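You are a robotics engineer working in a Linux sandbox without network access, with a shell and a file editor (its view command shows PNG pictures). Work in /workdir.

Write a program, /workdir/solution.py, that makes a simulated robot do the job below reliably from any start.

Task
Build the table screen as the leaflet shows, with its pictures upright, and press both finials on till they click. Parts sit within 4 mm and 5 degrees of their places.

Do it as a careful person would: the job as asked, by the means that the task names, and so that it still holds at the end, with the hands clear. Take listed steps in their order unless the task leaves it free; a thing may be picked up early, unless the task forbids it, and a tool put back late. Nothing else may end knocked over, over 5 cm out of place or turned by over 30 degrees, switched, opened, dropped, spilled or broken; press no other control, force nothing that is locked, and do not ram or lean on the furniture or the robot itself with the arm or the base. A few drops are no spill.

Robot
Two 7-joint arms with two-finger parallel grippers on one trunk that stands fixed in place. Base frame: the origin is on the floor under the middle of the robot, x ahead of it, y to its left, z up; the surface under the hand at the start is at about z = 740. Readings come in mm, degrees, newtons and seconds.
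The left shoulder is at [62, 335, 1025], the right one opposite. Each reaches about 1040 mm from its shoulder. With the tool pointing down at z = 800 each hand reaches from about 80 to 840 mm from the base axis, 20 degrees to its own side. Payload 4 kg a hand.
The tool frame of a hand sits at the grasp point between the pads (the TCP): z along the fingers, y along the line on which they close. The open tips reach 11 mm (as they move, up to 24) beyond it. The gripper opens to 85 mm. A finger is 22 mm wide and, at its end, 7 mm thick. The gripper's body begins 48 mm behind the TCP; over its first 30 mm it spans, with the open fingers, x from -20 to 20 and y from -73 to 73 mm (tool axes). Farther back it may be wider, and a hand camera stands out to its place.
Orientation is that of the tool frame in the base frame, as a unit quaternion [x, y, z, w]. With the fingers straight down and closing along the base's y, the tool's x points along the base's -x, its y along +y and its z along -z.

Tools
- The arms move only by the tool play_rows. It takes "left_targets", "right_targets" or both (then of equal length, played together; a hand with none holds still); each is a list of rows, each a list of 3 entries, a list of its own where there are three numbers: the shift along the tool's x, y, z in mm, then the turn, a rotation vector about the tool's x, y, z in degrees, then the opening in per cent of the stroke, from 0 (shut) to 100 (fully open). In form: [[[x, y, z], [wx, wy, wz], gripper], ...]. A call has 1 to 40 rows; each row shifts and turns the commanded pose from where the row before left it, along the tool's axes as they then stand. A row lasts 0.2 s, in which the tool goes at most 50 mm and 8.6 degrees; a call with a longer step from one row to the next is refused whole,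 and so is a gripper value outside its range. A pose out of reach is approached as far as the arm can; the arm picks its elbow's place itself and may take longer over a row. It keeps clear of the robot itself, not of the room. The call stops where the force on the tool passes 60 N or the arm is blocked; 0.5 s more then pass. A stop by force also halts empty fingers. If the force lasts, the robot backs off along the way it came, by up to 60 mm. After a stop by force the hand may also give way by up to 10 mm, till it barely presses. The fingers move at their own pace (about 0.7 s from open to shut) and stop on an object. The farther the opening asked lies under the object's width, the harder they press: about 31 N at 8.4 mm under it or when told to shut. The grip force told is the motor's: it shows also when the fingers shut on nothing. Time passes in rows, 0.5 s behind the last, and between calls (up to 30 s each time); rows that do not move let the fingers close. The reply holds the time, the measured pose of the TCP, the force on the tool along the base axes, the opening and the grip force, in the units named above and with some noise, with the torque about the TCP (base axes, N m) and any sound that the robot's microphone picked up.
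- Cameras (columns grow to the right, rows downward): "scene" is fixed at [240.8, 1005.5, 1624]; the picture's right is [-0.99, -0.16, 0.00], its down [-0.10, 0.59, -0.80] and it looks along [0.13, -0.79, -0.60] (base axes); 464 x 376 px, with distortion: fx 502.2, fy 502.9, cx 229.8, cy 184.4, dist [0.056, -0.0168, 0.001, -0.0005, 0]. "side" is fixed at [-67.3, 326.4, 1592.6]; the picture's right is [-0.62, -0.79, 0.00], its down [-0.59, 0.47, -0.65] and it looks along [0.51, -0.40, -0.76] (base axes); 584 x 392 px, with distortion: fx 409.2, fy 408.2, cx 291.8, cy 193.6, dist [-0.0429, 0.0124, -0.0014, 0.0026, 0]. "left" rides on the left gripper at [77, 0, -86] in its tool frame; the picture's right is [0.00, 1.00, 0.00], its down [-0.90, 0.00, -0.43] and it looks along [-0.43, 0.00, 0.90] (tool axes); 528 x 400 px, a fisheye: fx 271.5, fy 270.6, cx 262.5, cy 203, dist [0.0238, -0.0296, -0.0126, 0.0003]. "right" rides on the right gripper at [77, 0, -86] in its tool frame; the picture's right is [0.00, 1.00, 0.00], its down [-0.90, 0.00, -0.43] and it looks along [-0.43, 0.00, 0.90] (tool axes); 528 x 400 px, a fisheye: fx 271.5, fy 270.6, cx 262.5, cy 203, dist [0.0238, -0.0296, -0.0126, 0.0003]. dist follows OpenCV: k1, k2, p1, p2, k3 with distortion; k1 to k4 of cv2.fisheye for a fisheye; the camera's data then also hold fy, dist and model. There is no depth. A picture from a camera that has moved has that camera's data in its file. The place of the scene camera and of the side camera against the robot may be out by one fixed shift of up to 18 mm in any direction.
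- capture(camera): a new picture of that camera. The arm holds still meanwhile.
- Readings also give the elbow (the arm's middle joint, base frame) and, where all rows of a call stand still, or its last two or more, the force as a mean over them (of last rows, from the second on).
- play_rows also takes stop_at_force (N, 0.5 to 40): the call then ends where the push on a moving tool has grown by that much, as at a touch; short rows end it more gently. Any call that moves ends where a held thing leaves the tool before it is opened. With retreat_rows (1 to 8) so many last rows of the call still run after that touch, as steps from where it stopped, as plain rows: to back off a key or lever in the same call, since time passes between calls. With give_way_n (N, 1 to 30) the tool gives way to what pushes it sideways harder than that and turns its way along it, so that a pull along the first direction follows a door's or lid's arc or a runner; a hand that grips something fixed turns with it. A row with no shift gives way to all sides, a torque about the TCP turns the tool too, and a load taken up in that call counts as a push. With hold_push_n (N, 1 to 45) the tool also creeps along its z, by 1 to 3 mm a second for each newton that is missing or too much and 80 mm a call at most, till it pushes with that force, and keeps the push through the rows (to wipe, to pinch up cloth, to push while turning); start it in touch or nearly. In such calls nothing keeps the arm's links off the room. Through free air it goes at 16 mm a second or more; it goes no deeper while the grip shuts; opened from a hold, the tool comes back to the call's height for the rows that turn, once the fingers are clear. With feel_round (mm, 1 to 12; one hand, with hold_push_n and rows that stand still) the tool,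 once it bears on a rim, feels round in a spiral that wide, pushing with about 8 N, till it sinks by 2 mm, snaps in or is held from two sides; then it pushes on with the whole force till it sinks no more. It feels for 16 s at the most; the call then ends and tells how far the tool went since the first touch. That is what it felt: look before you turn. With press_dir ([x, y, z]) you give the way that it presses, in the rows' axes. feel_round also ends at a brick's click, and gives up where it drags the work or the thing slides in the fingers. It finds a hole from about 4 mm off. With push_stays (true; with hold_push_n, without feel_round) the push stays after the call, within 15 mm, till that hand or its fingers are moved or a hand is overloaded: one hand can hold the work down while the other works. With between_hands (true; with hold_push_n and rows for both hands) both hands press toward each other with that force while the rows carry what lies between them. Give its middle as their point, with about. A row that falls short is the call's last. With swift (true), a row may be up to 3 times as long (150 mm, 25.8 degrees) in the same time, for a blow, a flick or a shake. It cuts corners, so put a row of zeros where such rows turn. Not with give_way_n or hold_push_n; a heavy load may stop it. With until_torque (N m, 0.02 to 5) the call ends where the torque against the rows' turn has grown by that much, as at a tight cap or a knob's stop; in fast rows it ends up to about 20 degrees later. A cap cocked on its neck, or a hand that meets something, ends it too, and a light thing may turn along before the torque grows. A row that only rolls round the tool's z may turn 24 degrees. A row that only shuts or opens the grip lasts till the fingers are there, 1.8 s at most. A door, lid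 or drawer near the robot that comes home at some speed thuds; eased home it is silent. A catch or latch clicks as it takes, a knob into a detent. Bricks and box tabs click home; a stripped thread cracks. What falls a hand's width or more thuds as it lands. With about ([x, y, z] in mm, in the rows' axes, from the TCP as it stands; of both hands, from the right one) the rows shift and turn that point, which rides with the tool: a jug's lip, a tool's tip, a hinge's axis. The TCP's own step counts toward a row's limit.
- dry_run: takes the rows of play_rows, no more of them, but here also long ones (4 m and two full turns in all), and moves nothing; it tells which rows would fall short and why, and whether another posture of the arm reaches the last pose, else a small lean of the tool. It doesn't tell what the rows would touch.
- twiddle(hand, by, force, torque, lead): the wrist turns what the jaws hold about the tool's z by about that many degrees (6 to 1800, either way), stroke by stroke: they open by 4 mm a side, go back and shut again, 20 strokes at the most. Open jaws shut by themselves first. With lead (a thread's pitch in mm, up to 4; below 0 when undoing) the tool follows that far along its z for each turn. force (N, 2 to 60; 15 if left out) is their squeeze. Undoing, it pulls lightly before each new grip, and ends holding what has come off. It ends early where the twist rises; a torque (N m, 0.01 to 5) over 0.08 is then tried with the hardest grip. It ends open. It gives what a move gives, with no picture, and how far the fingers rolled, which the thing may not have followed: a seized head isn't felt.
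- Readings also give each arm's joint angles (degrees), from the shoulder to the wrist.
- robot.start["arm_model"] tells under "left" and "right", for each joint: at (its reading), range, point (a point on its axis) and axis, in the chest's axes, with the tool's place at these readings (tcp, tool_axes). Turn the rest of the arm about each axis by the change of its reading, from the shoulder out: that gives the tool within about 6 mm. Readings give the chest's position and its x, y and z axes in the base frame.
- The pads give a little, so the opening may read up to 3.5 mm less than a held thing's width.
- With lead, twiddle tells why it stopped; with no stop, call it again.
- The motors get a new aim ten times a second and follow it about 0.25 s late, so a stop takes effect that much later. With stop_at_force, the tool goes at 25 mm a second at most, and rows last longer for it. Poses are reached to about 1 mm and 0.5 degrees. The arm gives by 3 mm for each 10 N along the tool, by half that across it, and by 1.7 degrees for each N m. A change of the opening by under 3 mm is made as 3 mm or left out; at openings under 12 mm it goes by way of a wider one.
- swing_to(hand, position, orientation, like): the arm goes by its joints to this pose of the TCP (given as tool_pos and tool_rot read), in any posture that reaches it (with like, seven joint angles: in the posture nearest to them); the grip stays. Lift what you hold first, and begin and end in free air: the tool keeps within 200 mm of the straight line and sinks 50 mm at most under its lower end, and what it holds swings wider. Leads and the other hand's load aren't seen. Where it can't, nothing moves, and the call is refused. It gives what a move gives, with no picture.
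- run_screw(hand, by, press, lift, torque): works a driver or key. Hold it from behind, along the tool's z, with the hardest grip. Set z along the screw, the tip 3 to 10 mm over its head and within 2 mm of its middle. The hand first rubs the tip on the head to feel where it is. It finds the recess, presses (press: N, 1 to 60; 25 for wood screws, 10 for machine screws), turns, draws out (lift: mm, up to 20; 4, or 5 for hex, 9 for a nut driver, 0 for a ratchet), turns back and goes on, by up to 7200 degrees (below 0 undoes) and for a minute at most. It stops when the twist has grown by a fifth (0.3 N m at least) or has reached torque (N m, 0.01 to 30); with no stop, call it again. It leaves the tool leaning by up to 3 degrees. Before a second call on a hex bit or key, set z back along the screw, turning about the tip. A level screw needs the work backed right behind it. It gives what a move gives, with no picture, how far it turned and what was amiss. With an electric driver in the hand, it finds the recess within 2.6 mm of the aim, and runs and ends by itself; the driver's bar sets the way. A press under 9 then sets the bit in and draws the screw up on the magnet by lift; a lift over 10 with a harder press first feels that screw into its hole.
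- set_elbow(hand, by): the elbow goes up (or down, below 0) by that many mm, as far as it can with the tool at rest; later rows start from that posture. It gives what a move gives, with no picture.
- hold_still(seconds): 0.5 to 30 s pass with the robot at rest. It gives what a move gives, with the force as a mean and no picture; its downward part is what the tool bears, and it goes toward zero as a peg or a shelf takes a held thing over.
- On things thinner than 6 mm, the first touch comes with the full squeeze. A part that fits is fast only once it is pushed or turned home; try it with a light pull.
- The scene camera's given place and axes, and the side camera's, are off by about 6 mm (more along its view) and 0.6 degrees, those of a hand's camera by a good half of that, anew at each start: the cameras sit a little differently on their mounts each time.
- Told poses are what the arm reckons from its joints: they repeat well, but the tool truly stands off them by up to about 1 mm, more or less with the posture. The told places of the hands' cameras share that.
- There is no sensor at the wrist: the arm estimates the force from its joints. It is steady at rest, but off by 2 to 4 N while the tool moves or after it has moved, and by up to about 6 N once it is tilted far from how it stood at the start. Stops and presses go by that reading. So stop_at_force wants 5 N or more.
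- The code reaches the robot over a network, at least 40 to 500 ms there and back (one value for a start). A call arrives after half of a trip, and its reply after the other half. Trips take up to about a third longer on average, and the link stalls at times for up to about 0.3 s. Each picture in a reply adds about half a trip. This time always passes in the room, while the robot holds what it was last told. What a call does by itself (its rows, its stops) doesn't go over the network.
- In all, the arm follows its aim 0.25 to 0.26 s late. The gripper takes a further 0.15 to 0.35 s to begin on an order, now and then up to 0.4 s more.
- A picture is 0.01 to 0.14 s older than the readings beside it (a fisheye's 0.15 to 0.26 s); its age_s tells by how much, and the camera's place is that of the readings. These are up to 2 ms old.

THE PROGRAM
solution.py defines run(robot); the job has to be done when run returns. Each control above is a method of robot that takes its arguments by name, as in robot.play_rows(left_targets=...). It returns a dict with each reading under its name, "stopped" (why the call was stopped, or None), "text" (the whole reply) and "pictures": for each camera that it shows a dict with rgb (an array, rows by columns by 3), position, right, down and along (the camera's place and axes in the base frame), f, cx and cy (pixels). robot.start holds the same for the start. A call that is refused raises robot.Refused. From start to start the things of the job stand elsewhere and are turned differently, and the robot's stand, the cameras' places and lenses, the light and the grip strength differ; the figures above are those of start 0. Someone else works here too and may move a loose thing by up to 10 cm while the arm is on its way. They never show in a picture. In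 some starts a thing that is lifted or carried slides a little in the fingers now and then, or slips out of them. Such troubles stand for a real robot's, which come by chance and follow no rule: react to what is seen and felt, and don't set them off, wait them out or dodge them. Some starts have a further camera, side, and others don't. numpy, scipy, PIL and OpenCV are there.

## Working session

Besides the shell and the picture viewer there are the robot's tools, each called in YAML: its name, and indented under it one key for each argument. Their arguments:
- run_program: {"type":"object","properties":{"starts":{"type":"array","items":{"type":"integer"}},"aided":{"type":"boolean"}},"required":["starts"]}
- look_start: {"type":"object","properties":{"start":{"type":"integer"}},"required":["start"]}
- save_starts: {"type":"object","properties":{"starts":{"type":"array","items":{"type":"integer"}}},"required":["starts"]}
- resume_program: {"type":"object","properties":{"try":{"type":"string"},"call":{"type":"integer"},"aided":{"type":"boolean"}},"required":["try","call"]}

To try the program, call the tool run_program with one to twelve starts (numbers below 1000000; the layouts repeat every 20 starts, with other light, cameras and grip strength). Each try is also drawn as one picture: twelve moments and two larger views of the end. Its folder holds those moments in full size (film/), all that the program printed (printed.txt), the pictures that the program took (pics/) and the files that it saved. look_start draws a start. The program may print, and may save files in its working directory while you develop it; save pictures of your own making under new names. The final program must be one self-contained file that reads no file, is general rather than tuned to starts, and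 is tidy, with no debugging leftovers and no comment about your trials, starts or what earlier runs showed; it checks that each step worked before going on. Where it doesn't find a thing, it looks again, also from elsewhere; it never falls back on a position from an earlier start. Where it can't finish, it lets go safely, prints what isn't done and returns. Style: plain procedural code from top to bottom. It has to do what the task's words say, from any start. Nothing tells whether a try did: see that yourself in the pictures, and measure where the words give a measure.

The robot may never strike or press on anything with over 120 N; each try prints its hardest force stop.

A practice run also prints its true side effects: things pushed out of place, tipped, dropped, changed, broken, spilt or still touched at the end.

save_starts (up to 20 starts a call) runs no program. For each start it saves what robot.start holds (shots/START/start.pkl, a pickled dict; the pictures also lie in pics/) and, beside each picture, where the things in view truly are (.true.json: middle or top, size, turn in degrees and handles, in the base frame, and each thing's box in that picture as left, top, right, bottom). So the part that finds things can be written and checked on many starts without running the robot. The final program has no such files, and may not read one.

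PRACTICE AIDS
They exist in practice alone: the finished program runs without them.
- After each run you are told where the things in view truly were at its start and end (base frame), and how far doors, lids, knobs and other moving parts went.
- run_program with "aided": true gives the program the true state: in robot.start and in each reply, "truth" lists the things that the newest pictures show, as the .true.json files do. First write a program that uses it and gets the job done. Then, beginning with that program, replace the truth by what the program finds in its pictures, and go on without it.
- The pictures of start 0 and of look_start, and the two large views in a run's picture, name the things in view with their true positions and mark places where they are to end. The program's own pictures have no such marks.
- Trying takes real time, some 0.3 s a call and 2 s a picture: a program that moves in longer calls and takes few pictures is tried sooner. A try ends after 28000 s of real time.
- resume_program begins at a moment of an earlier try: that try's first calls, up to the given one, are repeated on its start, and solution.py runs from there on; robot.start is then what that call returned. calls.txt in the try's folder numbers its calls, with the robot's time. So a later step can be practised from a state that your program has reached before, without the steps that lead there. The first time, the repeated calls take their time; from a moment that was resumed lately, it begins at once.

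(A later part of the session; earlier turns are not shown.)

```bash
cd /workdir; cat /tmp/t.py | head -60; python3 -c "
import pickle,numpy as np,collections
S=pickle.load(open('/tmp/swings3.pkl','rb'))
T=[s for s in S if not s['held']]
for lo,hi in [(0,110),(110,120),(120,130),(130,140),(140,150),(150,165),(165,180),(180,220),(220,300),(300,1000)]:
    U=[s for s in T if lo<=s['d'].min()<hi]
    e=np.array([s['extra'] for s in U if 'c' in s])
    V=[s for s in U if 'c' in s and s['d'].min()<min(s['d'][0],s['d'][-1])-8]
    e2=np.array([s['extra'] for s in V])
    print(lo,hi,len(U),'refused',sum('refused' in s for s in U),'direct',(e<0.4).mean().round(2) if len(e) else None,'| dip',len(V),(e2<0.4).mean().round(2) if len(V) else None)
for s in S:
    if 'refused' in s: print(s['run'],s['i'],s['held'],round(s['d'].min()),round(s['d'][0]),round(s['d'][-1]),round(s['own']),s['refused'][:90])
" | cut -c1-200 | head -90
```

```text
import sys; sys.path.insert(0,'tools')
from dbg import *
import collections
m=module()
S=pickle.load(open('/tmp/swings3.pkl','rb'))
G=collections.defaultdict(list)
for r in S: G[r['run']].append(r)
ang=lambda a,b: np.degrees(np.arccos(np.clip(a@b,-1,1)))
for run,rs in G.items():
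    L=pickle.load(open(f'runs/{run}/log.pkl','rb')); m.set_up_arms(L[0][2])
    for r in rs:
        h=r['hand']; prev=[e[2] for e in L[:r['i']] if isinstance(e[2],dict) and h+'_grip_force' in e[2]][-1]
        r['held']=prev[h+'_grip_force']>10
        if not r['held']: continue
        T=np.array([m.forward(h,j)[0] for j in np.linspace(r['a'],r['b'],21)]); g=T[:,2,:3]
        ends=ang(g[0],g[-1]); arc=m.unit(np.linspace(g[0],g[-1],40))
        r['g']=dict(ends=ends,from0=ang(g,g[0]).max(),over=ang(g,g[0]).max()-ends,over1=ang(g,g[-1]).max()-ends,offarc=ang(g,arc.T).min(1).max(),near=np.minimum(ang(g,g[0]),ang(g,g[-1])).max())
pickle.dump(S,open('/tmp/swings3.pkl','wb'))
H=[r for r in S if r['held']]; ok=[r for r in H if 'dt' in r and r['extra']<.3]; K=list(H[0]['g']); print(len(H),len(ok),K)
for p in (50,90,99,100): print(p,[round(np.percentile([r['g'][k] for r in ok],p)) for k in K])
seen=set()
for r in H:
    if 'refused' in r and r['run'] not in seen or any('leant' in l for l in r.get('text',[])):
        seen.add(r['run']); print(r['run'][4:],r['i'],'R' if 'refused' in r else 'L',[round(r['g'][k]) for k in K])
print('accepted, most off the arc')
for r in sorted([r for r in H if 'dt' in r],key=lambda r:-r['g']['offarc'])[:14]: print(r['run'][4:],r['i'],round(r['extra'],1),r['prevname'][0],[round(r['g'][k]) for k in K])
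0 110 129 refused 0 direct 0.91 | dip 20 0.85
110 120 136 refused 0 direct 0.66 | dip 18 0.67
120 130 156 refused 1 direct 0.75 | dip 11 0.91
130 140 241 refused 1 direct 0.86 | dip 18 0.94
140 150 195 refused 0 direct 0.81 | dip 17 1.0
150 165 231 refused 0 direct 0.74 | dip 10 0.9
165 180 112 refused 0 direct 0.7 | dip 4 0.75
180 220 182 refused 0 direct 0.92 | dip 8 1.0
220 300 234 refused 0 direct 0.94 | dip 12 0.83
300 1000 4251 refused 0 direct 0.84 | dip 108 0.79
023_start45 642 True 457 588 457 269 it found no way there; nothing moved
024_start65 635 True 83 251 83 303 it found no way there; nothing moved
024_start69 562 True 237 332 237 314 it found no way there; nothing moved
024_start69 564 True 237 303 237 314 it found no way there; nothing moved
024_start69 567 True 149 237 149 305 it found no way there; nothing moved
024_start69 568 True 188 237 188 314 it found no way there; nothing moved
024_start69 574 True 118 118 278 298 it found no way there; nothing moved
024_start69 575 True 118 118 198 298 it found no way there; nothing moved
024_start69 578 True 198 198 278 314 it found no way there; nothing moved
024_start69 581 True 278 278 372 314 it found no way there; nothing moved
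024_start69 582 True 278 278 347 314 it found no way there; nothing moved
024_start73 343 False 122 177 174 220 it found no way there; nothing moved
024_start73 507 True 304 431 304 251 it found no way there; nothing moved
024_start77 401 True 157 206 159 296 it found no way there; nothing moved
024_start77 501 True 402 574 402 279 it found no way there; nothing moved
024_start78 436 True 486 527 493 291 it found no way there; nothing moved
025_start82 460 True 313 572 331 309 it found no way there; nothing moved
025_start85 753 True 590 590 594 271 it found no way there; nothing moved
025_start85 755 True 594 607 594 314 it found no way there; nothing moved
025_start85 758 True 410 589 410 314 it found no way there; nothing moved
025_start85 759 True 534 589 534 314 it found no way there; nothing moved
025_start85 983 True 408 567 408 306 it found no way there; nothing moved
025_start87 332 True 157 228 257 314 it found no way there; nothing moved
025_start88 253 False 130 248 130 207 it found no way there; nothing moved
025_start92 288 True 378 443 394 304 it found no way there; nothing moved
025_start96 277 True 101 126 136 282 it found no way there; nothing moved
027_start144 289 True 442 545 442 308 it found no way there; nothing moved
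027_start144 290 True 489 545 489 314 it found no way there; nothing moved
027_start144 291 True 446 545 446 305 it found no way there; nothing moved
027_start144 359 True 189 461 189 313 it found no way there; nothing moved
027_start144 360 True 404 461 404 314 it found no way there; nothing moved
027_start144 361 True 183 461 183 310 it found no way there; nothing moved
027_start144 362 True 413 461 413 314 it found no way there; nothing moved
027_start144 363 True 189 461 189 312 it found no way there; nothing moved
027_start144 364 True 395 461 395 314 it found no way there; nothing moved
027_start144 366 True 461 669 461 309 it found no way there; nothing moved
027_start144 367 True 645 669 645 314 it found no way there; nothing moved
027_start144 368 True 461 669 461 310 it found no way there; nothing moved
027_start144 369 True 653 669 653 314 it found no way there; nothing moved
027_start144 370 True 456 669 456 312 it found no way there; nothing moved
027_start144 371 True 633 669 633 314 it found no way there; nothing moved
027_start147 391 True 441 561 443 295 it found no way there; nothing moved
027_start147 392 True 499 561 499 313 it found no way there; nothing moved
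027_start147 393 True 447 561 447 281 it found no way there; nothing moved
027_start150 517 True 317 612 317 290 it found no way there; nothing moved
027_start150 519 True 317 563 317 309 it found no way there; nothing moved
027_start150 520 True 207 563 207 309 it found no way there; nothing moved
027_start150 521 True 346 563 346 309 it found no way there; nothing moved
027_start150 522 True 254 563 254 309 it found no way there; nothing moved
027_start150 523 True 398 563 398 309 it found no way there; nothing moved
027_start150 525 True 246 574 246 309 it found no way there; nothing moved
027_start150 526 True 414 574 414 309 it found no way there; nothing moved
027_start150 527 True 208 574 208 309 it found no way there; nothing moved
027_start150 528 True 383 574 383 309 it found no way there; nothing moved
027_start150 529 True 281 574 281 309 it found no way there; nothing moved
027_start150 530 True 440 574 440 309 it found no way there; nothing moved
027_start150 531 True 574 574 670 309 it found no way there; nothing moved
027_start150 532 True 574 574 618 309 it found no way there; nothing moved
027_start150 533 True 574 574 603 309 it found no way there; nothing moved
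027_start150 534 True 574 574 670 309 it found no way there; nothing moved
027_start150 535 True 574 574 635 309 it found no way there; nothing moved
027_start150 536 True 574 574 612 309 it found no way there; nothing moved
027_start150 537 True 574 574 669 309 it found no way there; nothing moved
027_start150 538 True 574 574 599 309 it found no way there; nothing moved
027_start150 539 True 574 574 590 309 it found no way there; nothing moved
027_start150 540 True 574 574 670 309 it found no way there; nothing moved
027_start150 541 True 574 574 618 309 it found no way there; nothing moved
027_start150 542 True 574 574 603 309 it found no way there; nothing moved
027_start150 543 True 574 574 670 309 it found no way there; nothing moved
027_start150 544 True 574 574 635 309 it found no way there; nothing moved
027_start150 545 True 574 574 612 309 it found no way there; nothing moved
027_start150 546 True 574 574 669 309 it found no way there; nothing moved
027_start150 547 True 574 574 656 309 it found no way there; nothing moved
027_start150 548 True 574 574 623 309 it found no way there; nothing moved
027_start150 549 True 574 574 670 289 it found no way there; nothing moved
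027_start150 550 True 574 574 618 309 it found no way there; nothing moved
027_start150 551 True 574 574 603 309 it found no way there; nothing moved
027_start150 554 True 602 602 617 314 it found no way there; nothing moved
029_start162 471 True 150 443 150 279 it found no way there; nothing moved
029_start168 585 True 115 308 115 299 it found no way there; nothing moved
```

```bash
cd /workdir; python3 -c "
import pickle,numpy as np,collections
S=pickle.load(open('/tmp/swings3.pkl','rb'))
R=[s for s in S if 'refused' in s]
m=np.array([abs(s['b']-s['a']).max() for s in R]); print(len(R),np.sort(m).round()[:20])
for s in R:
    if abs(s['b']-s['a']).max()<75: print(s['run'],s['i'],s['held'],s['a'].round(),s['b'].round(),round(s['stray']),round(s['sink']),round(s['f']['z']))
T=[s for s in S if s['held'] and 'c' in s]
m=np.array([abs(s['b']-s['a']).max() for s in T]); print(len(T)/61,np.percentile(m,[10,50,90]),np.ceil(m/20).sum()/61)
T=[s for s in S if not s['held'] and 'c' in s and s['d'].min()<170]
m=np.array([abs(s['b']-s['a']).max() for s in T]); print(len(T)/61,np.percentile(m,[10,50,90]),np.ceil(m/20).sum()/61)
" | cut -c1-200 | head -50; sed -n 100,150p src/f_building.py; sed -n 205,245p src/a_shapes.py
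```

```text
89 [26. 26. 26. 28. 28. 28. 28. 29. 29. 31. 31. 31. 32. 32. 34. 36. 37. 38.
 38. 38.]
024_start69 564 True [  7.  40. -17.  61. -32.  34. -52.] [ 13.  46. -37.  55. -61. -12. -86.] 17 0 1126
024_start69 568 True [ 13.  47. -37.  55. -61. -12. -85.] [  20.   53.  -56.   49.  -91.  -58. -119.] 18 0 1141
024_start69 575 True [  30.   57.  -71.   34. -124. -108. -147.] [ 17.  45. -54.  47. -93. -59. -85.] 45 0 1051
024_start69 578 True [ 17.  46. -54.  46. -92. -60. -85.] [  4.  34. -36.  59. -62. -11. -23.] 18 0 1246
024_start69 582 True [  5.  34. -34.  59. -63. -10. -23.] [ -9.  23. -18.  71. -31.  37.  40.] 9 0 1237
024_start73 343 False [ -4.  25.   0. 113. 113. -76.  37.] [  10.   69.    0.  136.   66. -107.   23.] 51 0 923
024_start73 507 True [ 29.  22.   0. 100.  37.  14.  30.] [ 31.  20.   0. 127.  63. -56. -30.] 50 0 1046
025_start85 755 True [ 31.  28.  54.  84. 114. -48. -32.] [ 34.  29.  37.  80.  78.  -6. -40.] 10 0 1125
025_start85 759 True [ 36.  29.  39.  80.  75.  -7. -38.] [ 37.  29.  18.  75.  42.  35. -48.] 3 0 1165
027_start144 289 True [  27.   28.    2.   89.   67.   23. -103.] [ 17.  26.   0. 101. 119. -33. -90.] 54 0 997
027_start144 290 True [  27.   28.    2.   89.   67.   23. -103.] [ 22.  27.   1.  95.  93.  -5. -97.] 17 0 1070
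027_start144 291 True [  27.   28.    2.   89.   67.   23. -103.] [ 34.  30.  25. 105.  99. -42. -74.] 46 0 957
027_start144 359 True [  6.  36.  -1.  66.  62.  30. -66.] [ 16.  24.   0.  96. 126. -37. -98.] 114 0 1030
027_start144 360 True [  6.  36.  -1.  66.  62.  30. -66.] [ 11.  30.   0.  82.  94.  -4. -82.] 30 0 1160
027_start144 362 True [  6.  36.  -1.  66.  62.  30. -66.] [  2.  33. -13.  83. 100.   3. -84.] 22 0 1123
027_start144 364 True [  6.  36.  -1.  66.  62.  30. -66.] [ 20.  30.  12.  82.  88.  -8. -78.] 31 0 1155
027_start144 366 True [  6.  36.  -1.  66.  62.  30. -66.] [ 16.  27.   0. 100. 119. -34. -89.] 100 0 992
027_start144 367 True [  6.  36.  -1.  66.  62.  30. -66.] [ 11.  31.  -0.  83.  91.  -2. -77.] 25 0 1127
027_start144 369 True [  6.  36.  -1.  66.  62.  30. -66.] [  2.  33. -13.  83. 100.   3. -84.] 22 0 1123
027_start144 371 True [  6.  36.  -1.  66.  62.  30. -66.] [ 20.  30.  12.  82.  88.  -8. -78.] 31 0 1155
027_start147 391 True [ 24.  27.   3.  82.  58.  27. -57.] [ 19.  15.   0. 110. 121. -32. -93.] 65 0 1029
027_start147 392 True [ 24.  27.   3.  82.  58.  27. -57.] [ 21.  21.   0.  96.  90.  -2. -76.] 20 0 1133
027_start147 393 True [ 24.  27.   3.  82.  58.  27. -57.] [ 38.  23.  25. 117.  94. -38. -66.] 50 0 957
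027_start150 517 True [  -1.    0.  -20.  112. -154.  -52.   32.] [ 34.  16.   2.  87. -80.  15.  45.] 141 0 1052
027_start150 519 True [  29.    8.    4.  100. -117.  -18.   39.] [ 34.  16.   2.  87. -80.  15.  45.] 35 0 1216
027_start150 520 True [  29.    8.    4.  100. -117.  -18.   39.] [ 30.  21. -11.  80. -54.  33.  44.] 82 0 1216
027_start150 521 True [  29.    8.    4.  100. -117.  -18.   39.] [ 30.  15.  -4.  90. -86.   7.  41.] 24 0 1216
027_start150 522 True [  29.    8.    4.  100. -117.  -18.   39.] [ 43.  21.  14.  80. -69.  34.  53.] 71 0 1216
027_start150 523 True [  29.    8.    4.  100. -117.  -18.   39.] [ 36.  14.   9.  90. -93.   8.  46.] 19 0 1216
027_start150 525 True [  29.    8.    4.  100. -117.  -18.   38.] [ 36.  20.   2.  80. -62.  33.  48.] 76 0 1215
027_start150 526 True [  29.    8.    4.  100. -117.  -18.   38.] [ 33.  14.   3.  90. -89.   7.  43.] 21 0 1215
027_start150 527 True [  29.    8.    4.  100. -117.  -18.   38.] [ 30.  21. -11.  80. -54.  33.  43.] 82 0 1215
027_start150 528 True [  29.    8.    4.  100. -117.  -18.   38.] [ 30.  15.  -4.  90. -86.   7.  41.] 24 0 1215
027_start150 529 True [  29.    8.    4.  100. -117.  -18.   38.] [ 42.  21.  14.  80. -69.  34.  53.] 71 0 1215
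027_start150 530 True [  29.    8.    4.  100. -117.  -18.   38.] [ 36.  14.   9.  90. -93.   8.  45.] 19 0 1215
027_start150 532 True [  29.    8.    4.  100. -117.  -18.   38.] [  3.  10.   2.  92. -58.  34.  70.] 61 0 1215
027_start150 533 True [  29.    8.    4.  100. -117.  -18.   38.] [ 16.   9.   3.  96. -88.   8.  54.] 3 0 1215
027_start150 535 True [  29.    8.    4.  100. -117.  -18.   38.] [ 13.  10.  14.  92. -61.  34.  73.] 62 0 1215
027_start150 536 True [  29.    8.    4.  100. -117.  -18.   38.] [ 21.   9.   9.  96. -89.   8.  56.] 2 0 1215
027_start150 538 True [  29.    8.    4.  100. -117.  -18.   38.] [ -6.  11. -11.  91. -56.  34.  67.] 62 0 1215
027_start150 539 True [  29.    8.    4.  100. -117.  -18.   38.] [ 11.   9.  -4.  96. -86.   8.  53.] 5 0 1215
027_start150 541 True [  29.    8.    4.  100. -117.  -18.   38.] [  3.  10.   2.  92. -58.  34.  30.] 61 0 1215
027_start150 542 True [  29.    8.    4.  100. -117.  -18.   38.] [ 16.   9.   3.  96. -88.   8.  34.] 3 0 1215
027_start150 544 True [  29.    8.    4.  100. -117.  -18.   38.] [ 13.  10.  14.  92. -61.  34.  33.] 62 0 1215
027_start150 545 True [  29.    8.    4.  100. -117.  -18.   38.] [ 21.   9.   9.  96. -89.   8.  36.] 2 0 1215
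027_start150 547 True [  29.    8.    4.  100. -117.  -18.   38.] [ 22.  11.  27.  92. -64.  34.  36.] 63 0 1215
027_start150 548 True [  29.    8.    4.  100. -117.  -18.   38.] [ 25.  10.  15.  96. -90.   8.  37.] 3 0 1215
027_start150 551 True [  29.    8.    4.  100. -117.  -18.   38.] [ 16.   9.   3.  96. -88.   8. -11.] 3 0 1215
    return choices[0]


def watching_poses(hand, point, across):
    """Poses from which this hand's camera sees a point, best from along a level line through it."""
    poses = []
    for swerve in range(0, 360, 20):
        for elevation, cost in ((28, 0), (42, 1), (14, 1.5), (55, 3)):
            towards_eye = carry(turn(z=heading(across) + swerve) @ turn(y=-elevation), X)
            for distance in (200, 250, 310):
                for roll in (0, 90, -90, 180):
                    camera = frame(point + distance * towards_eye, -towards_eye, UP) @ turn(z=roll) @ turn(x=-6)
                    pose = camera @ arms[hand]["fingers"]
                    away = np.linalg.norm(wrist_at(pose) - arms[hand]["points"][1] - [250, 0, 0])
                    poses.append((cost + 5 * np.sin(np.radians(swerve)) ** 2 + distance / 40 + abs(roll) / 180
                                  + max(0, away - 250) / 60, pose))
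    return [pose for _, pose in sorted(poses, key=lambda pair: pair[0])]


def watch(robot, hand, item, point, coming):
    """Brings the free hand to where it sees the held part meet its counterpart, clear of the poses to come."""
    carrier, others = OTHER[hand], obstacles(hand)
    others += [hand_at(pose, arms[carrier]["width"] + 12) for pose in coming]
    points = carry(item["pose"], item["shape"]["points"][::3])
    points = points[np.argsort(np.linalg.norm(points - point, axis=1))[:len(points) * 2 // 3]]
    points = np.vstack([points, points - [0, 0, 30]])
    blockers = things_about(item, the_base()) + [hand_at(where(carrier), arms[carrier]["width"])]
    arms[hand]["offset"] = None
    if arms[hand]["opening"] < 85:
        set_opening(robot, hand, 85.0)
    for most_hidden, most_strain in ((0.25, 3), (0.25, 9), (0.5, 9)):
        tried = 0
        for pose in watching_poses(hand, point, where(carrier)[:3, 1]):
            if tried == 6 or SIDE[hand] * (wrist_at(pose) - wrist_at(where(carrier)))[1] < 40:
                continue
            eye = (pose @ inverse(arms[hand]["fingers"]))[:3, 3]
            hidden = cast(eye, unit(points - eye), blockers)[0] < np.linalg.norm(points - eye, axis=1) - 12
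            if hidden.mean() < most_hidden and clearance_along(hand, [pose], others) > 20 and strain(
                    hand, [pose], others) < most_strain:
                if travel(robot, hand, pose):
                    return
                tried += 1
        park(robot, hand)
    raise Trouble(f"the {hand} hand finds no place to watch from")


def fit_frame(views, rounds, loose=(), between=BETWEEN_CAMERAS):
    """Fits the base with its parts and the second camera, and with them some (part, pivot, spread) that have play."""
    whole = [the_base()] + seated()
    freedoms = [([item], pivot, spread) for item, pivot, spread in loose]
    freedoms += [(whole, the_base()["pose"], [2, 2, 0.5, 0.08, 0.08, 1]), (views[1:], None, between)]
         "plum panel": ([(x, 0, 10) for x in range(-63, 64, 7)], [(0, 0, 84)], (0, 0, 1))}


def tip_reach(width):
    """How far the fingertips stand beyond the TCP at this opening."""
    return np.sqrt(57.15 ** 2 - (width / 2 - 5) ** 2) - 32.6


@lru_cache(maxsize=None)
def hand_shape(width):
    """The gripper at this opening, with its camera and the wrist, in the tool frame. The pads come first."""
    half, tip = width / 2, tip_reach(width)
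    pads = [box((-11, 11), (s * half, s * (half + 6.5)), (tip - 37.5, tip), ROBOT) for s in SIDES]
    backs = [box((-8, 8), (s * (half + 6), s * (half + 13.5)), (tip - 42, tip - 6), ROBOT) for s in SIDES]
    links = [solid([(x * t, y * s, z) for t in SIDES for x, y, z in
                    [(14, half + 0.5, tip - 39), (14, half + 14, tip - 38), (15, half + 32, tip - 46),
                     (19, half + 33, tip - 58), (15, 67, tip - 88), (15, 62, -97), (20, 6, -83)]], ROBOT)
             for s in SIDES]
    body = [box((-20, 20), (-36, 36), (-103, -54), ROBOT), box((-55, -30), (-12, 12), (-123, -83), ROBOT),
            lathed([(38, -101), (38, -200), (48, -290), (48, -355)], ROBOT, sides=12),
            box((30, 80), (-47, 47), (-176, -138), ROBOT)]
    camera = slab([(89, -83), (99, -107), (76, -118), (36, -127), (36, -116), (65, -94)], 14, ROBOT)
    return shape(pads + backs + links + body + [camera], 6.0)


@lru_cache(maxsize=None)
def fingertip_shape(width):
    """The pads, with those edges alone that the hand's camera sees against the room."""
    half, tip = width / 2, tip_reach(width)
    rounded = mirrored([(11, tip - 37), (11, tip - 5), (10.3, tip - 2.5), (8.5, tip - 0.7), (6, tip)])
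    return shape([solid([(x, s * y, z) for y in (half, half + 6.5) for x, z in rounded], ROBOT) for s in SIDES], 1.5,
                 lambda x, y, z: z > tip - 10 or (x < -10 and abs(y) < half + 1))


def thing(kind, pose):
    return {"kind": kind, "shape": SHAPES[kind], "pose": pose}


def hand_at(pose, width):
    return {"kind": "hand", "shape": hand_shape(round(width)), "pose": pose}
```

```bash
cd /workdir; cat /tmp/exp3.py; cut -c1-220 runs/035_start181/printed.txt | head -70
```

```text
def run(robot):
    set_up_arms(robot.start)
    views = [make_view(robot.start["pictures"][hand], hand, where(hand), arms[hand]["width"]) for hand in HANDS]
    for view in views:
        learn_table_looks(view)
    scene[:] = [thing("table", shift(z=TABLE)), thing("mast", shift(z=TABLE)), find_wall(views[1])]
    survey(robot)
    item = of_kind("brace")[0]
    hand, grasp = pick_up(robot, item, lambda: choose_grasp(item, SEATS[0][1]))
    park(robot, "left"); park(robot, "right")
    state = {"t": robot.hold_still(seconds=0.5)["time_s"]}
    def raw(j):
        T = forward(hand, np.array(j, float))[0]; q = Rotation.from_matrix(T[:3, :3]).as_quat().tolist()
        a = arms[hand]["joints"]
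        try: o = robot.swing_to(hand=hand, position=T[:3, 3].tolist(), like=[float(v) for v in j], orientation=q)
        except robot.Refused as e:
            state["t"] = robot.hold_still(seconds=0.5)["time_s"]; return "R"
        take_readings(o); dt = o["time_s"] - state["t"]; state["t"] = o["time_s"]
        off = abs(arms[hand]["joints"] - j).max()
        return f"{dt - abs(a - j).max() / 20:.1f}" + (f"(off {off:.0f})" if off > 6 else "") + ("STOP" if o["stopped"] else "")
    def steps(j, size):
        a = arms[hand]["joints"]; n = int(abs(a - j).max() / size) + 1
        return [raw(a + (j - a) * (k + 1) / n) for k in range(n)]
    cases = [([18,42,34,92,-55,91,-18],[4,44,0,89,-71,109,136]), ([18,54,-1,24,2,101,131],[10,47,-1,67,-35,101,52]),
             ([27,28,2,89,67,23,-103],[17,26,0,101,119,-33,-90]), ([33,21,0,99,47,21,16],[36,17,0,120,79,-38,-50]),
             ([14,21,1,94,35,7,60],[14,27,0,118,79,-82,-35]), ([23,35,-7,56,54,38,-51],[-2,15,0,53,0,112,102]),
             ([14,30,-57,108,40,56,165],[19,30,-38,108,59,-6,71]), ([2,3,0,110,-48,51,8],[48,24,0,67,0,90,126])]
    for a, b in cases:
        a, b = np.array(a, float), np.array(b, float)
        print("to a", *steps(a, 30)); out = []
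        for f in (1, 0.75, 0.5, 0.3):
            r = raw(a + f * (b - a))
            if r != "R":
                r += "/" + raw(a)
                if abs(arms[hand]["joints"] - a).max() > 5: steps(a, 25)
            out.append(f"{f}:{r}")
        print(a.astype(int), b.astype(int), *out, "| steps", *steps(b, 20), "w", arms[hand]["width"])
to a 1.1 1.0 1.0 1.1
[ 18  42  34  92 -55  91 -18] [  4  44   0  89 -71 109 136] 1:R 0.75:1.0/1.0 0.5:1.0/0.9 0.3:1.0/1.0 | steps 0.9 1.0 0.9 0.9 0.9 1.0 0.9 1.0 w 9.9
to a 1.0 1.0 1.0
[ 18  54  -1  24   2 101 131] [ 10  47  -1  67 -35 101  52] 1:R 0.75:1.2/1.2 0.5:1.0/1.0 0.3:1.0/0.9 | steps 1.0 0.9 1.1 1.0 w 9.9
to a 0.9 1.0 0.9 0.9 0.9 1.1
[  27   28    2   89   67   23 -103] [ 17  26   0 101 119 -33 -90] 1:R 0.75:R 0.5:R 0.3:1.1/1.0 | steps 0.9 1.1 0.9 w 9.9
to a 1.0 1.0 0.9 1.0
[33 21  0 99 47 21 16] [ 36  17   0 120  79 -38 -50] 1:R 0.75:R 0.5:0.9/1.0 0.3:0.9/1.0 | steps 1.0 0.6 0.8 0.9 w 9.9
to a 1.0 1.1 0.9 1.1
[14 21  1 94 35  7 60] [ 14  27   0 118  79 -82 -35] 1:R 0.75:R 0.5:1.9/1.8 0.3:1.0/0.9 | steps 1.4 0.9 1.0 1.0 1.1 w 9.9
to a 0.9 1.0 1.0 1.0 1.1
[ 23  35  -7  56  54  38 -51] [ -2  15   0  53   0 112 102] 1:0.9/1.1 0.75:1.0/1.0 0.5:1.0/1.0 0.3:1.0/1.1 | steps 0.9 1.0 1.0 0.9 0.9 0.9 0.9 1.0 w 9.9
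to a 0.9 0.9 1.1
[ 14  30 -57 108  40  56 165] [ 19  30 -38 108  59  -6  71] 1:1.6/1.5 0.75:1.0/1.2 0.5:1.0/0.9 0.3:1.0/1.1 | steps 1.0 1.0 1.0 0.9 0.9 w 9.9
to a 1.0 0.8 0.9 0.9
[  2   3   0 110 -48  51   8] [ 48  24   0  67   0  90 126] 1:R 0.75:1.5/1.5 0.5:1.1/1.2 0.3:1.0/1.1 | steps 1.0 0.9 1.0 0.8 1.0 1.2 w 9.9
```

```bash
cd /workdir; cat > /tmp/e.py <<'EOF'
exec(open('/workdir/tools/ed.py').read())
cut(C,'def strays(','def swing_is_clear(','''def backbone(hand, joints):
    """Points along the arm, from the elbow to the TCP."""
    tool, points, _ = forward(hand, joints)
    return np.vstack([np.linspace(points[3], points[5], 6), np.linspace(points[5], tool[:3, 3], 6)])


def too_wide(hand, first, second):
    """Whether the robot might take a way of its own, blind to the room, for a swing between these joint angles:
    on a long one with a load or close by the other arm, or where the tool would stray from the straight line."""
    path = np.array([backbone(hand, joints) for joints in joint_path(first, second)])
    other = backbone(OTHER[hand], arms[OTHER[hand]]["joints"])
    crowded = np.linalg.norm(path[:, :, None] - other, axis=3).min() < 180
    tools, straight = path[:, -1], np.linspace(path[0, -1], path[-1, -1], 20)
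    aside = np.linalg.norm(tools[:, None] - straight, axis=2).min(1).max()
    strays = aside > 150 or tools[:, 2].min() < straight[:, 2].min() - 30
    return abs(second - first).max() > 20 and bool(arms[hand]["held"] or crowded or strays)


def swing(robot, hand, first, second, goal):
    """Goes by the joints; in halves if the swing is too wide or the robot refuses it."""
    arm, target = arms[hand], shift(*arms[hand]["bias"]) @ goal
    try:
        reply = not too_wide(hand, first, second) and robot.swing_to(
            hand=hand, position=target[:3, 3].tolist(), like=second.tolist(),
            orientation=Rotation.from_matrix(target[:3, :3]).as_quat().tolist())
    except robot.Refused:
        if abs(second - first).max() < 10:
            raise
        reply = None
    if not reply:
        halfway = (first + second) / 2
        swing(robot, hand, first, halfway, forward(hand, halfway)[0])
        swing(robot, hand, halfway, second, goal)
        return
    arm["aim"] = target
    after_move(hand, reply)
    if gap(arm["pose"], target)[0] > 8:
        raise Trouble(f"the {hand} arm's swing ended early: {reply['stopped']}")


''')
EOF
cat tools/ed.py; python3 /tmp/e.py; diff src/c_motion.py /tmp/src_031/c_motion.py; tools/build.sh; cat tools/rec.py | head -60
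```

```text
def sub(p,a,b):
    s=open(p).read(); assert s.count(a)==1,(p,a,s.count(a)); open(p,'w').write(s.replace(a,b))
def cut(p,a,b,new):
    s=open(p).read(); i=s.index(a); j=s.index(b,i) if b else len(s); open(p,'w').write(s[:i]+new+s[j:])
A,B,C,D,E,F=['/workdir/src/'+n for n in('a_shapes.py','b_vision.py','c_motion.py','d_finding.py','e_grasping.py','f_building.py')]
255,270c255,260
< def backbone(hand, joints):
<     """Points along the arm, from the elbow to the TCP."""
<     tool, points, _ = forward(hand, joints)
<     return np.vstack([np.linspace(points[3], points[5], 6), np.linspace(points[5], tool[:3, 3], 6)])
< 
< 
< def too_wide(hand, first, second):
<     """Whether the robot might take a way of its own, blind to the room, for a swing between these joint angles:
<     on a long one with a load or close by the other arm, or where the tool would stray from the straight line."""
<     path = np.array([backbone(hand, joints) for joints in joint_path(first, second)])
<     other = backbone(OTHER[hand], arms[OTHER[hand]]["joints"])
<     crowded = np.linalg.norm(path[:, :, None] - other, axis=3).min() < 180
<     tools, straight = path[:, -1], np.linspace(path[0, -1], path[-1, -1], 20)
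<     aside = np.linalg.norm(tools[:, None] - straight, axis=2).min(1).max()
<     strays = aside > 150 or tools[:, 2].min() < straight[:, 2].min() - 30
<     return abs(second - first).max() > 20 and bool(arms[hand]["held"] or crowded or strays)
---
> def strays(hand, first, second):
>     """Whether the tool would leave the straight line too far on a swing between these joint angles."""
>     points = np.array([forward(hand, joints)[0][:3, 3] for joints in joint_path(first, second)])
>     straight = np.linspace(points[0], points[-1], 20)
>     aside = np.linalg.norm(points[:, None] - straight, axis=2).min(1).max()
>     return aside > 150 or points[:, 2].min() < straight[:, 2].min() - 30
274c264
<     """Goes by the joints; in halves if the swing is too wide or the robot refuses it."""
---
>     """Goes by the joints; in halves if the tool would stray or the robot refuses so wide a swing."""
277c267
<         reply = not too_wide(hand, first, second) and robot.swing_to(
---
>         reply = not strays(hand, first, second) and robot.swing_to(
281c271
<         if abs(second - first).max() < 10:
---
>         if abs(second - first).max() < 40:
2154 solution.py


# ---- practice only: record every reply
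import pickle as _pk, time as _tm, traceback as _tb, zlib as _zl, base64 as _b64, copy as _cp
_run = run
_NAME = {'base':'screen base','brace':'carved brace','post':'grooved post','plum panel':'plum blossom panel','finial':'brass finial','leaflet':'screen leaflet'}
class _Rec:
    def __init__(s, r): s._r = r; s.start = r.start; s.Refused = r.Refused; s.log = [('start', {}, r.start)]; s.snaps = []; s.truth = []; s.t = 0; s.share = 0
    def __getattr__(s, n):
        def f(**k):
            try: o = getattr(s._r, n)(**k)
            except s.Refused as e: s.log.append((n, k, ('refused', str(e)))); _say('REFUSED', n, e); raise
            s.log.append((n, k, o)); s.t = o.get('time_s', s.t)
            if n != 'capture' and o.get('truth'): s.now = o['truth']
            if n == 'capture': s.truth = (o.get('truth') or []) + (s.truth if s.log[-2][0] == 'capture' else [])
            heard = [l for l in o['text'].split('\n') if not l.startswith(('time_s', 'left', 'right', 'chest')) and l.strip()] if n != 'capture' else []
            if o.get('stopped') or heard: _say('stop:', o.get('stopped'), heard, [o.get(h + '_ft_force') for h in HANDS])
            return o
        return f
def _say(*a):
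    with open('notes.txt', 'a') as f: print(f'[{len(_R.log) - 1} t{_R.t:.0f}]', *a, file=f)
def _show(tag, hand, *names):
    o = _R.log[-1][2]
    print(tag, round(_R.t), np.round(arms[hand]['pose'][:3, 3], 1), arms[hand]['force'], (o.get('stopped') or '')[:17], [l[:90] for l in o['text'].split('\n') if not l.startswith(('time_s', 'left', 'right', 'chest', 'stopped')) and l.strip()] or '', end=' ')
    for n in names:
        c = [t for t in _R.now if t['name'] == _NAME.get(n, n)]
        if c:
            t = min(c, key=lambda t: np.linalg.norm((arms[hand]['pose'][:3, 3] - t['centre']) * [1, 1, .2])); print('|', n[:4], *[int(v) for v in t['centre']], 'y', int(t['yaw']), 't', t['tilt'], 'foot', int(t['foot_top_z'][0] - 773), end=' ')
    print()
def _state():
    sc = [{k: v for k, v in i.items() if k != 'shape'} for i in scene]
    ar = {h: dict(a, held=next((n for n, i in enumerate(scene) if i is a['held']), None)) for h, a in arms.items()}
    return _cp.deepcopy((sc, ar))
def _restore(st):
    scene[:] = [dict(i, shape=SHAPES[i['kind']]) for i in st[0]]
    for h, a in st[1].items(): arms[h] = dict(a, lag=0.0, held=None if a['held'] is None else scene[a['held']])
def _err(it):
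    c = [t for t in _R.truth if t['name'] == _NAME.get(it['kind'], it['kind'])]
    if not c: return ''
    p = middle_of(it); t = min(c, key=lambda t: np.linalg.norm(p - t['centre']))
    ax = it['pose'][:3, 2] if it['kind'] == 'finial' else it['pose'][:3, 0]
    per = 180 if it['kind'] in ALIKE and it['kind'] != 'finial' else 360
    off = 90 if it['kind'] in ('leaflet', 'post board', 'panel board', 'brace') else 0
    return f"E{np.round(p - t['centre'], 1)} y{(heading(ax) - t['yaw'] - off + per / 2) % per - per / 2:.1f} t{np.degrees(np.arccos(min(1, it['pose'][2, 2]))):.1f}/{t['tilt']}"
def _wrap(name, after=None):
    f = globals().get(name)
    if f is None: return
    def g(robot, *a, **k):
        idx = lambda x: ('item', next((n for n, i in enumerate(scene) if i is x), None)) if isinstance(x, dict) and 'shape' in x else None if callable(x) else x
        _R.snaps.append((name, len(_R.log) - 1, [idx(x) for x in a], _state()))
        old = [x['pose'] if isinstance(x, dict) and 'shape' in x else None for x in a]
        try: r = f(robot, *a, **k)
        except Trouble as e: _say(name, 'TROUBLE', e); raise
        try:
            if after: after(r, old, *a)
        except Exception as e: _say('REC ERROR', name, repr(e))
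        return r
    globals()[name] = g
def _after_item(tag):
    def after(r, old, hand, item, *a):
```

```bash
cd /workdir; (tools/mockall.sh 0 3 5 8 13 17 > /tmp/mock_new.txt 2>&1 &)
```

```text
(no output)
```

run_program:
  starts: [193,144,168]
  aided: true

```text
start 193: the program ran to its end; ended at 1629 s after 775 calls; force stops 0; side effects: none; picture: runs/036_start193/film.png
truly, at the start (base frame, mm): screen base middle [442.0, 96.0, 756.0], turned -39.0 degrees; carved brace middle [433.0, -177.0, 789.0], turned -94.0 degrees; carved brace middle [429.0, -239.0, 789.0], turned -94.0 degrees; carved brace middle [424.0, -301.0, 789.0], turned -94.0 degrees; carved brace middle [420.0, -363.0, 789.0], turned -94.0 degrees; grooved post middle [518.0, -226.0, 851.0], turned 176.0 degrees; grooved post middle [511.0, -326.0, 851.0], turned 176.0 degrees; narrow panel middle [467.0, 394.0, 769.0], turned -109.0 degrees; middle rail middle [511.0, 484.0, 756.0], turned 163.0 degrees; plum blossom panel middle [533.0, 371.0, 801.0], turned -109.0 degrees; top rail middle [314.0, 456.0, 764.0], turned -123.0 degrees; brass finial middle [317.0, -175.0, 749.0], turned -116.0 degrees; brass finial middle [521.0, -185.0, 758.0], turned 109.0 degrees; post board middle [445.0, -271.0, 755.0], turned -94.0 degrees; screen leaflet middle [778.0, 90.0, 873.0], turned -83.0 degrees; panel board middle [444.0, 402.0, 751.0], turned -109.0 degrees
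truly, at the end (base frame, mm): screen base middle [443.0, 97.0, 756.0], turned -39.0 degrees; carved brace middle [526.0, 72.0, 798.0], turned -39.0 degrees; carved brace middle [484.0, 21.0, 798.0], turned 141.0 degrees; carved brace middle [402.0, 173.0, 798.0], turned -39.0 degrees; carved brace middle [360.0, 122.0, 798.0], turned 141.0 degrees; grooved post middle [505.0, 46.0, 854.0], turned 141.0 degrees; grooved post middle [381.0, 148.0, 854.0], turned -40.0 degrees; narrow panel middle [443.0, 97.0, 793.0], turned -39.0 degrees; middle rail middle [443.0, 97.0, 820.0], turned 141.0 degrees; plum blossom panel middle [443.0, 97.0, 879.0], turned 141.0 degrees; top rail middle [443.0, 97.0, 951.0], turned 141.0 degrees; brass finial middle [378.0, 150.0, 960.0], turned -76.0 degrees; brass finial middle [508.0, 44.0, 960.0], turned -76.0 degrees; panel board middle [443.0, 402.0, 751.0], turned -109.0 degrees; post board middle [445.0, -271.0, 755.0], turned -94.0 degrees
Trying again: the brace has slid in the fingers
Trying again: there is no way to take the middle rail
Trying again: there is no way to take the middle rail
The screen is built.
real 1709 cpu 296 sim 1628.8

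start 144: the program ran to its end; ended at 1196 s after 704 calls; force stops 0; side effects: none; picture: runs/036_start144/film.png
truly, at the start (base frame, mm): screen base middle [479.0, 102.0, 756.0], turned -102.0 degrees; carved brace middle [468.0, -188.0, 789.0], turned -88.0 degrees; carved brace middle [470.0, -250.0, 789.0], turned -88.0 degrees; carved brace middle [473.0, -312.0, 789.0], turned -88.0 degrees; carved brace middle [475.0, -374.0, 789.0], turned -88.0 degrees; grooved post middle [558.0, -228.0, 851.0], turned -178.0 degrees; grooved post middle [562.0, -328.0, 851.0], turned -178.0 degrees; narrow panel middle [506.0, 415.0, 769.0], turned -88.0 degrees; middle rail middle [456.0, 330.0, 756.0], turned -84.0 degrees; plum blossom panel middle [575.0, 417.0, 801.0], turned -88.0 degrees; top rail middle [381.0, 411.0, 767.0], turned -88.0 degrees; brass finial middle [619.0, -214.0, 751.0], turned -37.0 degrees; brass finial middle [385.0, -249.0, 758.0], turned -8.0 degrees; post board middle [490.0, -280.0, 755.0], turned -88.0 degrees; screen leaflet middle [796.0, 44.0, 873.0], turned -103.0 degrees; panel board middle [481.0, 414.0, 751.0], turned -88.0 degrees
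truly, at the end (base frame, mm): screen base middle [478.0, 102.0, 756.0], turned -101.0 degrees; carved brace middle [495.0, 18.0, 798.0], turned -101.0 degrees; carved brace middle [430.0, 30.0, 798.0], turned 79.0 degrees; carved brace middle [526.0, 174.0, 798.0], turned -101.0 degrees; carved brace middle [461.0, 187.0, 798.0], turned 79.0 degrees; grooved post middle [462.0, 24.0, 854.0], turned 79.0 degrees; grooved post middle [494.0, 181.0, 854.0], turned -101.0 degrees; narrow panel middle [478.0, 103.0, 793.0], turned -101.0 degrees; middle rail middle [478.0, 103.0, 820.0], turned -101.0 degrees; plum blossom panel middle [478.0, 103.0, 879.0], turned -102.0 degrees; top rail middle [477.0, 102.0, 951.0], turned 79.0 degrees; brass finial middle [494.0, 184.0, 960.0], turned -139.0 degrees; brass finial middle [462.0, 21.0, 960.0], turned -47.0 degrees; panel board middle [480.0, 414.0, 751.0], turned -88.0 degrees; post board middle [490.0, -280.0, 755.0], turned -88.0 degrees
The screen is built.
real 1216 cpu 175 sim 1195.9

start 168: the program ran to its end; ended at 2056 s after 873 calls; force stops 0; side effects: none; picture: runs/036_start168/film.png
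truly, at the start (base frame, mm): screen base middle [389.0, 112.0, 756.0], turned 16.0 degrees; carved brace middle [478.0, -99.0, 789.0], turned -106.0 degrees; carved brace middle [461.0, -159.0, 789.0], turned -106.0 degrees; carved brace middle [443.0, -218.0, 789.0], turned -106.0 degrees; carved brace middle [426.0, -278.0, 789.0], turned -106.0 degrees; grooved post middle [551.0, -165.0, 851.0], turned 164.0 degrees; grooved post middle [523.0, -261.0, 851.0], turned 164.0 degrees; narrow panel middle [520.0, 414.0, 769.0], turned -109.0 degrees; middle rail middle [460.0, 326.0, 756.0], turned 71.0 degrees; plum blossom panel middle [586.0, 391.0, 801.0], turned -109.0 degrees; top rail middle [423.0, 523.0, 767.0], turned -98.0 degrees; brass finial middle [371.0, -149.0, 758.0], turned 161.0 degrees; brass finial middle [397.0, -68.0, 758.0], turned -31.0 degrees; post board middle [470.0, -194.0, 755.0], turned -106.0 degrees; panel board middle [497.0, 423.0, 751.0], turned -109.0 degrees; screen leaflet middle [806.0, 157.0, 873.0], turned -85.0 degrees
truly, at the end (base frame, mm): screen base middle [388.0, 110.0, 756.0], turned 16.0 degrees; carved brace middle [321.0, 56.0, 798.0], turned -164.0 degrees; carved brace middle [303.0, 120.0, 798.0], turned 16.0 degrees; carved brace middle [475.0, 100.0, 798.0], turned -164.0 degrees; carved brace middle [456.0, 163.0, 798.0], turned 16.0 degrees; grooved post middle [311.0, 88.0, 854.0], turned 16.0 degrees; grooved post middle [466.0, 132.0, 854.0], turned -164.0 degrees; narrow panel middle [388.0, 110.0, 793.0], turned 16.0 degrees; middle rail middle [389.0, 110.0, 820.0], turned -164.0 degrees; plum blossom panel middle [391.0, 288.0, 749.0], turned 30.0 degrees; top rail middle [423.0, 523.0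, 767.0], turned -98.0 degrees; brass finial middle [370.0, -152.0, 758.0], turned -104.0 degrees; brass finial middle [398.0, -65.0, 758.0], turned 65.0 degrees; panel board middle [496.0, 423.0, 751.0], turned -109.0 degrees; post board middle [470.0, -194.0, 755.0], turned -106.0 degrees
Trying again: there is no way to take the middle rail
Trying again: the plum panel slipped out of the left hand
Trying again: there is no way to take the plum panel
Trying again: there is no way to take the plum panel
Trying again: there is no way to take the plum panel
Trying again: there is no way to take the plum panel
Trying again: there is no way to take the plum panel
Trying again: there is no way to take the plum panel
Trying again: there is no way to take the plum panel
Trying again: there is no way to take the plum panel
Trying again: there is no way to take the plum panel
Not done: plum panel, top rail, finial, finial
real 1977 cpu 441 sim 2055.6
```

```bash
cd /workdir; cat /tmp/mock_new.txt | cut -c1-220; for s in 193 144 168; do echo == $s; grep -i "leant\|blocked\|REFUSED" runs/036_start$s/notes.txt | cut -c1-200; done; grep -n -i "plum\|slip" runs/036_start168/notes.txt | cut -c1-260 | head -30
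```

```text
3 ok cpu 19 sim 841 calls 414 swings 198 bra:r0/8 bra:r8/12 bra:r8/13 bra:r0/16 pos:r0/12 pos:r0/6 nar:l8/8 mid:l8/4 plu:l0/12 top:l0/10 fin:r90/12 fin:r75/12
0 ok cpu 29 sim 933 calls 464 swings 224 bra:r0/11 bra:r8/4 bra:r8/12 bra:r0/16 pos:r0/7 pos:r0/17 nar:l8/8 mid:l8/16 plu:l0/16 top:l0/24 fin:r75/12 LAY_DOWN fin:r90/10
5 ok cpu 25 sim 849 calls 422 swings 205 bra:r0/11 bra:r0/8 bra:r8/14 bra:r0/8 pos:r0/20 pos:r0/12 nar:l8/12 mid:l8/16 plu:l0/4 top:l0/4 fin:r90/12 fin:r90/14
8 ok cpu 27 sim 950 calls 469 swings 246 bra:r0/11 bra:r0/20 bra:r0/24 bra:r0/8 pos:r0/17 pos:r0/12 nar:l8/21 mid:l8/16 plu:l0/12 top:l0/16 fin:r90/8 fin:r90/15
13 ok cpu 39 sim 960 calls 435 swings 200 bra:r0/13 bra:r8/13 bra:r0/10 bra:r0/10 pos:r0/10 pos:r0/5 nar:l8/13 mid:l8/12 plu:l0/12 top:l0/8 fin:r75/17 LAY_DOWN fin:r90/14
17 ok cpu 35 sim 948 calls 464 swings 228 bra:r0/7 bra:r8/8 bra:r8/8 bra:r0/8 pos:r0/3 pos:r0/17 nar:l8/14 mid:l8/12 plu:l0/16 HAND_OVERTrue top:r0/29 fin:r90/22 fin:r90/20
== 193
== 144
== 168
1:[27 t68] survey [('base', 0), ('leaflet', 0.76), ('post boa', 0.79), ('panel bo', 0.8), ('post', 0.8), ('post', 0.87), ('plum pan', 0.87), ('narrow p', 0.81), ('brace', 0.87), ('brace', 0.86), ('brace', 0.82), ('brace', 0.85), ('top rail', 0.61), ('middle r'
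57:[472 t831] survey [('base', 0), ('brace', 0.87), ('brace', 0.86), ('brace', 0.82), ('brace', 0.85), ('post', 0.8), ('post', 0.87), ('narrow p', 0.81), ('leaflet', 0.75), ('post boa', 0.82), ('panel bo', 0.82), ('plum pan', 0.87), ('top rail', 0.59), ('finia
65:[541 t973] close l plum panel [0.31 0.04] 0.88 d [-0.3  0.1 -0.  -0.   0.  -0. ] E[-0.1 -0.6  0. ] y-0.6 t0.0/0 
66:[545 t980] grip l plum panel 5.7 cost 0.0
68:[547 t985] seat_part TROUBLE the plum panel slipped out of the left hand
69:[547 t985] fit_part TROUBLE the plum panel slipped out of the left hand
71:[574 t1065] survey [('base', 0), ('brace', 0.87), ('brace', 0.86), ('brace', 0.82), ('brace', 0.85), ('post', 0.8), ('post', 0.87), ('narrow p', 0.81), ('middle r', 0.68), ('leaflet', 0.76), ('post boa', 0.84), ('panel bo', 0.72), ('top rail', 0.61), ('fini
72:[583 t1091] around - plum panel 0.0 0.63 d [ 0.8  1.   0.2  0.5 -0.  -1.5] E[0.7 0.6 0. ] y-0.3 t92.4/93 
73:[583 t1091] fit_part TROUBLE there is no way to take the plum panel
74:[610 t1168] survey [('base', 0), ('brace', 0.87), ('brace', 0.86), ('brace', 0.82), ('brace', 0.85), ('post', 0.8), ('post', 0.87), ('narrow p', 0.81), ('middle r', 0.68), ('leaflet', 0.91), ('post boa', 0.81), ('panel bo', 0.34), ('plum pan', 0.66), ('top 
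75:[619 t1193] around - plum panel 0.0 0.65 d [ 1.2  2.4  0.4 -0.7  0.2 -2.3] E[0.7 0.7 0.1] y-0.2 t92.4/93 
76:[619 t1193] fit_part TROUBLE there is no way to take the plum panel
77:[646 t1296] survey [('base', 0), ('brace', 0.87), ('brace', 0.86), ('brace', 0.82), ('brace', 0.85), ('post', 0.8), ('post', 0.87), ('narrow p', 0.81), ('middle r', 0.68), ('leaflet', 0.74), ('post boa', 0.82), ('panel bo', 0.35), ('plum pan', 0.69), ('top 
78:[655 t1319] around - plum panel 0.0 0.66 d [ 0.7  0.9 -0.1 -0.3  0.  -1.7] E[0.6 0.7 0. ] y-0.2 t92.2/93 
79:[655 t1319] fit_part TROUBLE there is no way to take the plum panel
80:[682 t1411] survey [('base', 0), ('brace', 0.87), ('brace', 0.86), ('brace', 0.82), ('brace', 0.85), ('post', 0.8), ('post', 0.87), ('narrow p', 0.81), ('middle r', 0.68), ('leaflet', 0.75), ('post boa', 0.81), ('panel bo', 0.37), ('plum pan', 0.74), ('top 
81:[691 t1436] around - plum panel 0.0 0.64 d [ 0.9  0.7  0.3  0.4  0.1 -1.4] E[ 0.7  0.5 -0.1] y-0.3 t92.5/93 
82:[691 t1436] fit_part TROUBLE there is no way to take the plum panel
83:[718 t1527] survey [('base', 0), ('brace', 0.87), ('brace', 0.86), ('brace', 0.82), ('brace', 0.85), ('post', 0.8), ('post', 0.87), ('narrow p', 0.81), ('middle r', 0.68), ('leaflet', 0.74), ('post boa', 0.83), ('panel bo', 0.37), ('plum pan', 0.73), ('top 
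84:[727 t1552] around - plum panel 0.0 0.66 d [ 0.9  0.6  0.4  0.1 -0.  -1.6] E[ 0.6  0.6 -0. ] y-0.2 t92.4/93 
85:[727 t1552] fit_part TROUBLE there is no way to take the plum panel
86:[754 t1630] survey [('base', 0), ('brace', 0.87), ('brace', 0.86), ('brace', 0.82), ('brace', 0.85), ('post', 0.8), ('post', 0.87), ('narrow p', 0.81), ('middle r', 0.68), ('leaflet', 0.9), ('post boa', 0.8), ('panel bo', 0.34), ('plum pan', 0.66), ('top ra
87:[763 t1655] around - plum panel 0.0 0.65 d [ 1.1  2.8  0.4 -0.8  0.2 -2.5] E[0.7 0.6 0.3] y-0.2 t92.3/93 
88:[763 t1655] fit_part TROUBLE there is no way to take the plum panel
89:[790 t1758] survey [('base', 0), ('brace', 0.87), ('brace', 0.86), ('brace', 0.82), ('brace', 0.85), ('post', 0.8), ('post', 0.87), ('narrow p', 0.81), ('middle r', 0.68), ('leaflet', 0.73), ('post boa', 0.84), ('panel bo', 0.35), ('plum pan', 0.69), ('top 
90:[799 t1781] around - plum panel 0.0 0.66 d [ 0.6  1.2 -0.  -0.   0.  -1.5] E[ 0.5  0.7 -0. ] y-0.2 t92.3/93 
91:[799 t1781] fit_part TROUBLE there is no way to take the plum panel
92:[826 t1871] survey [('base', 0), ('brace', 0.87), ('brace', 0.86), ('brace', 0.82), ('brace', 0.85), ('post', 0.8), ('post', 0.87), ('narrow p', 0.81), ('middle r', 0.68), ('leaflet', 0.75), ('post boa', 0.84), ('panel bo', 0.36), ('plum pan', 0.74), ('top 
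93:[835 t1896] around - plum panel 0.0 0.66 d [ 0.7  0.6  0.2 -0.2  0.  -1.2] E[ 0.5  0.7 -0.1] y-0.2 t92.3/93 
94:[835 t1896] fit_part TROUBLE there is no way to take the plum panel
```

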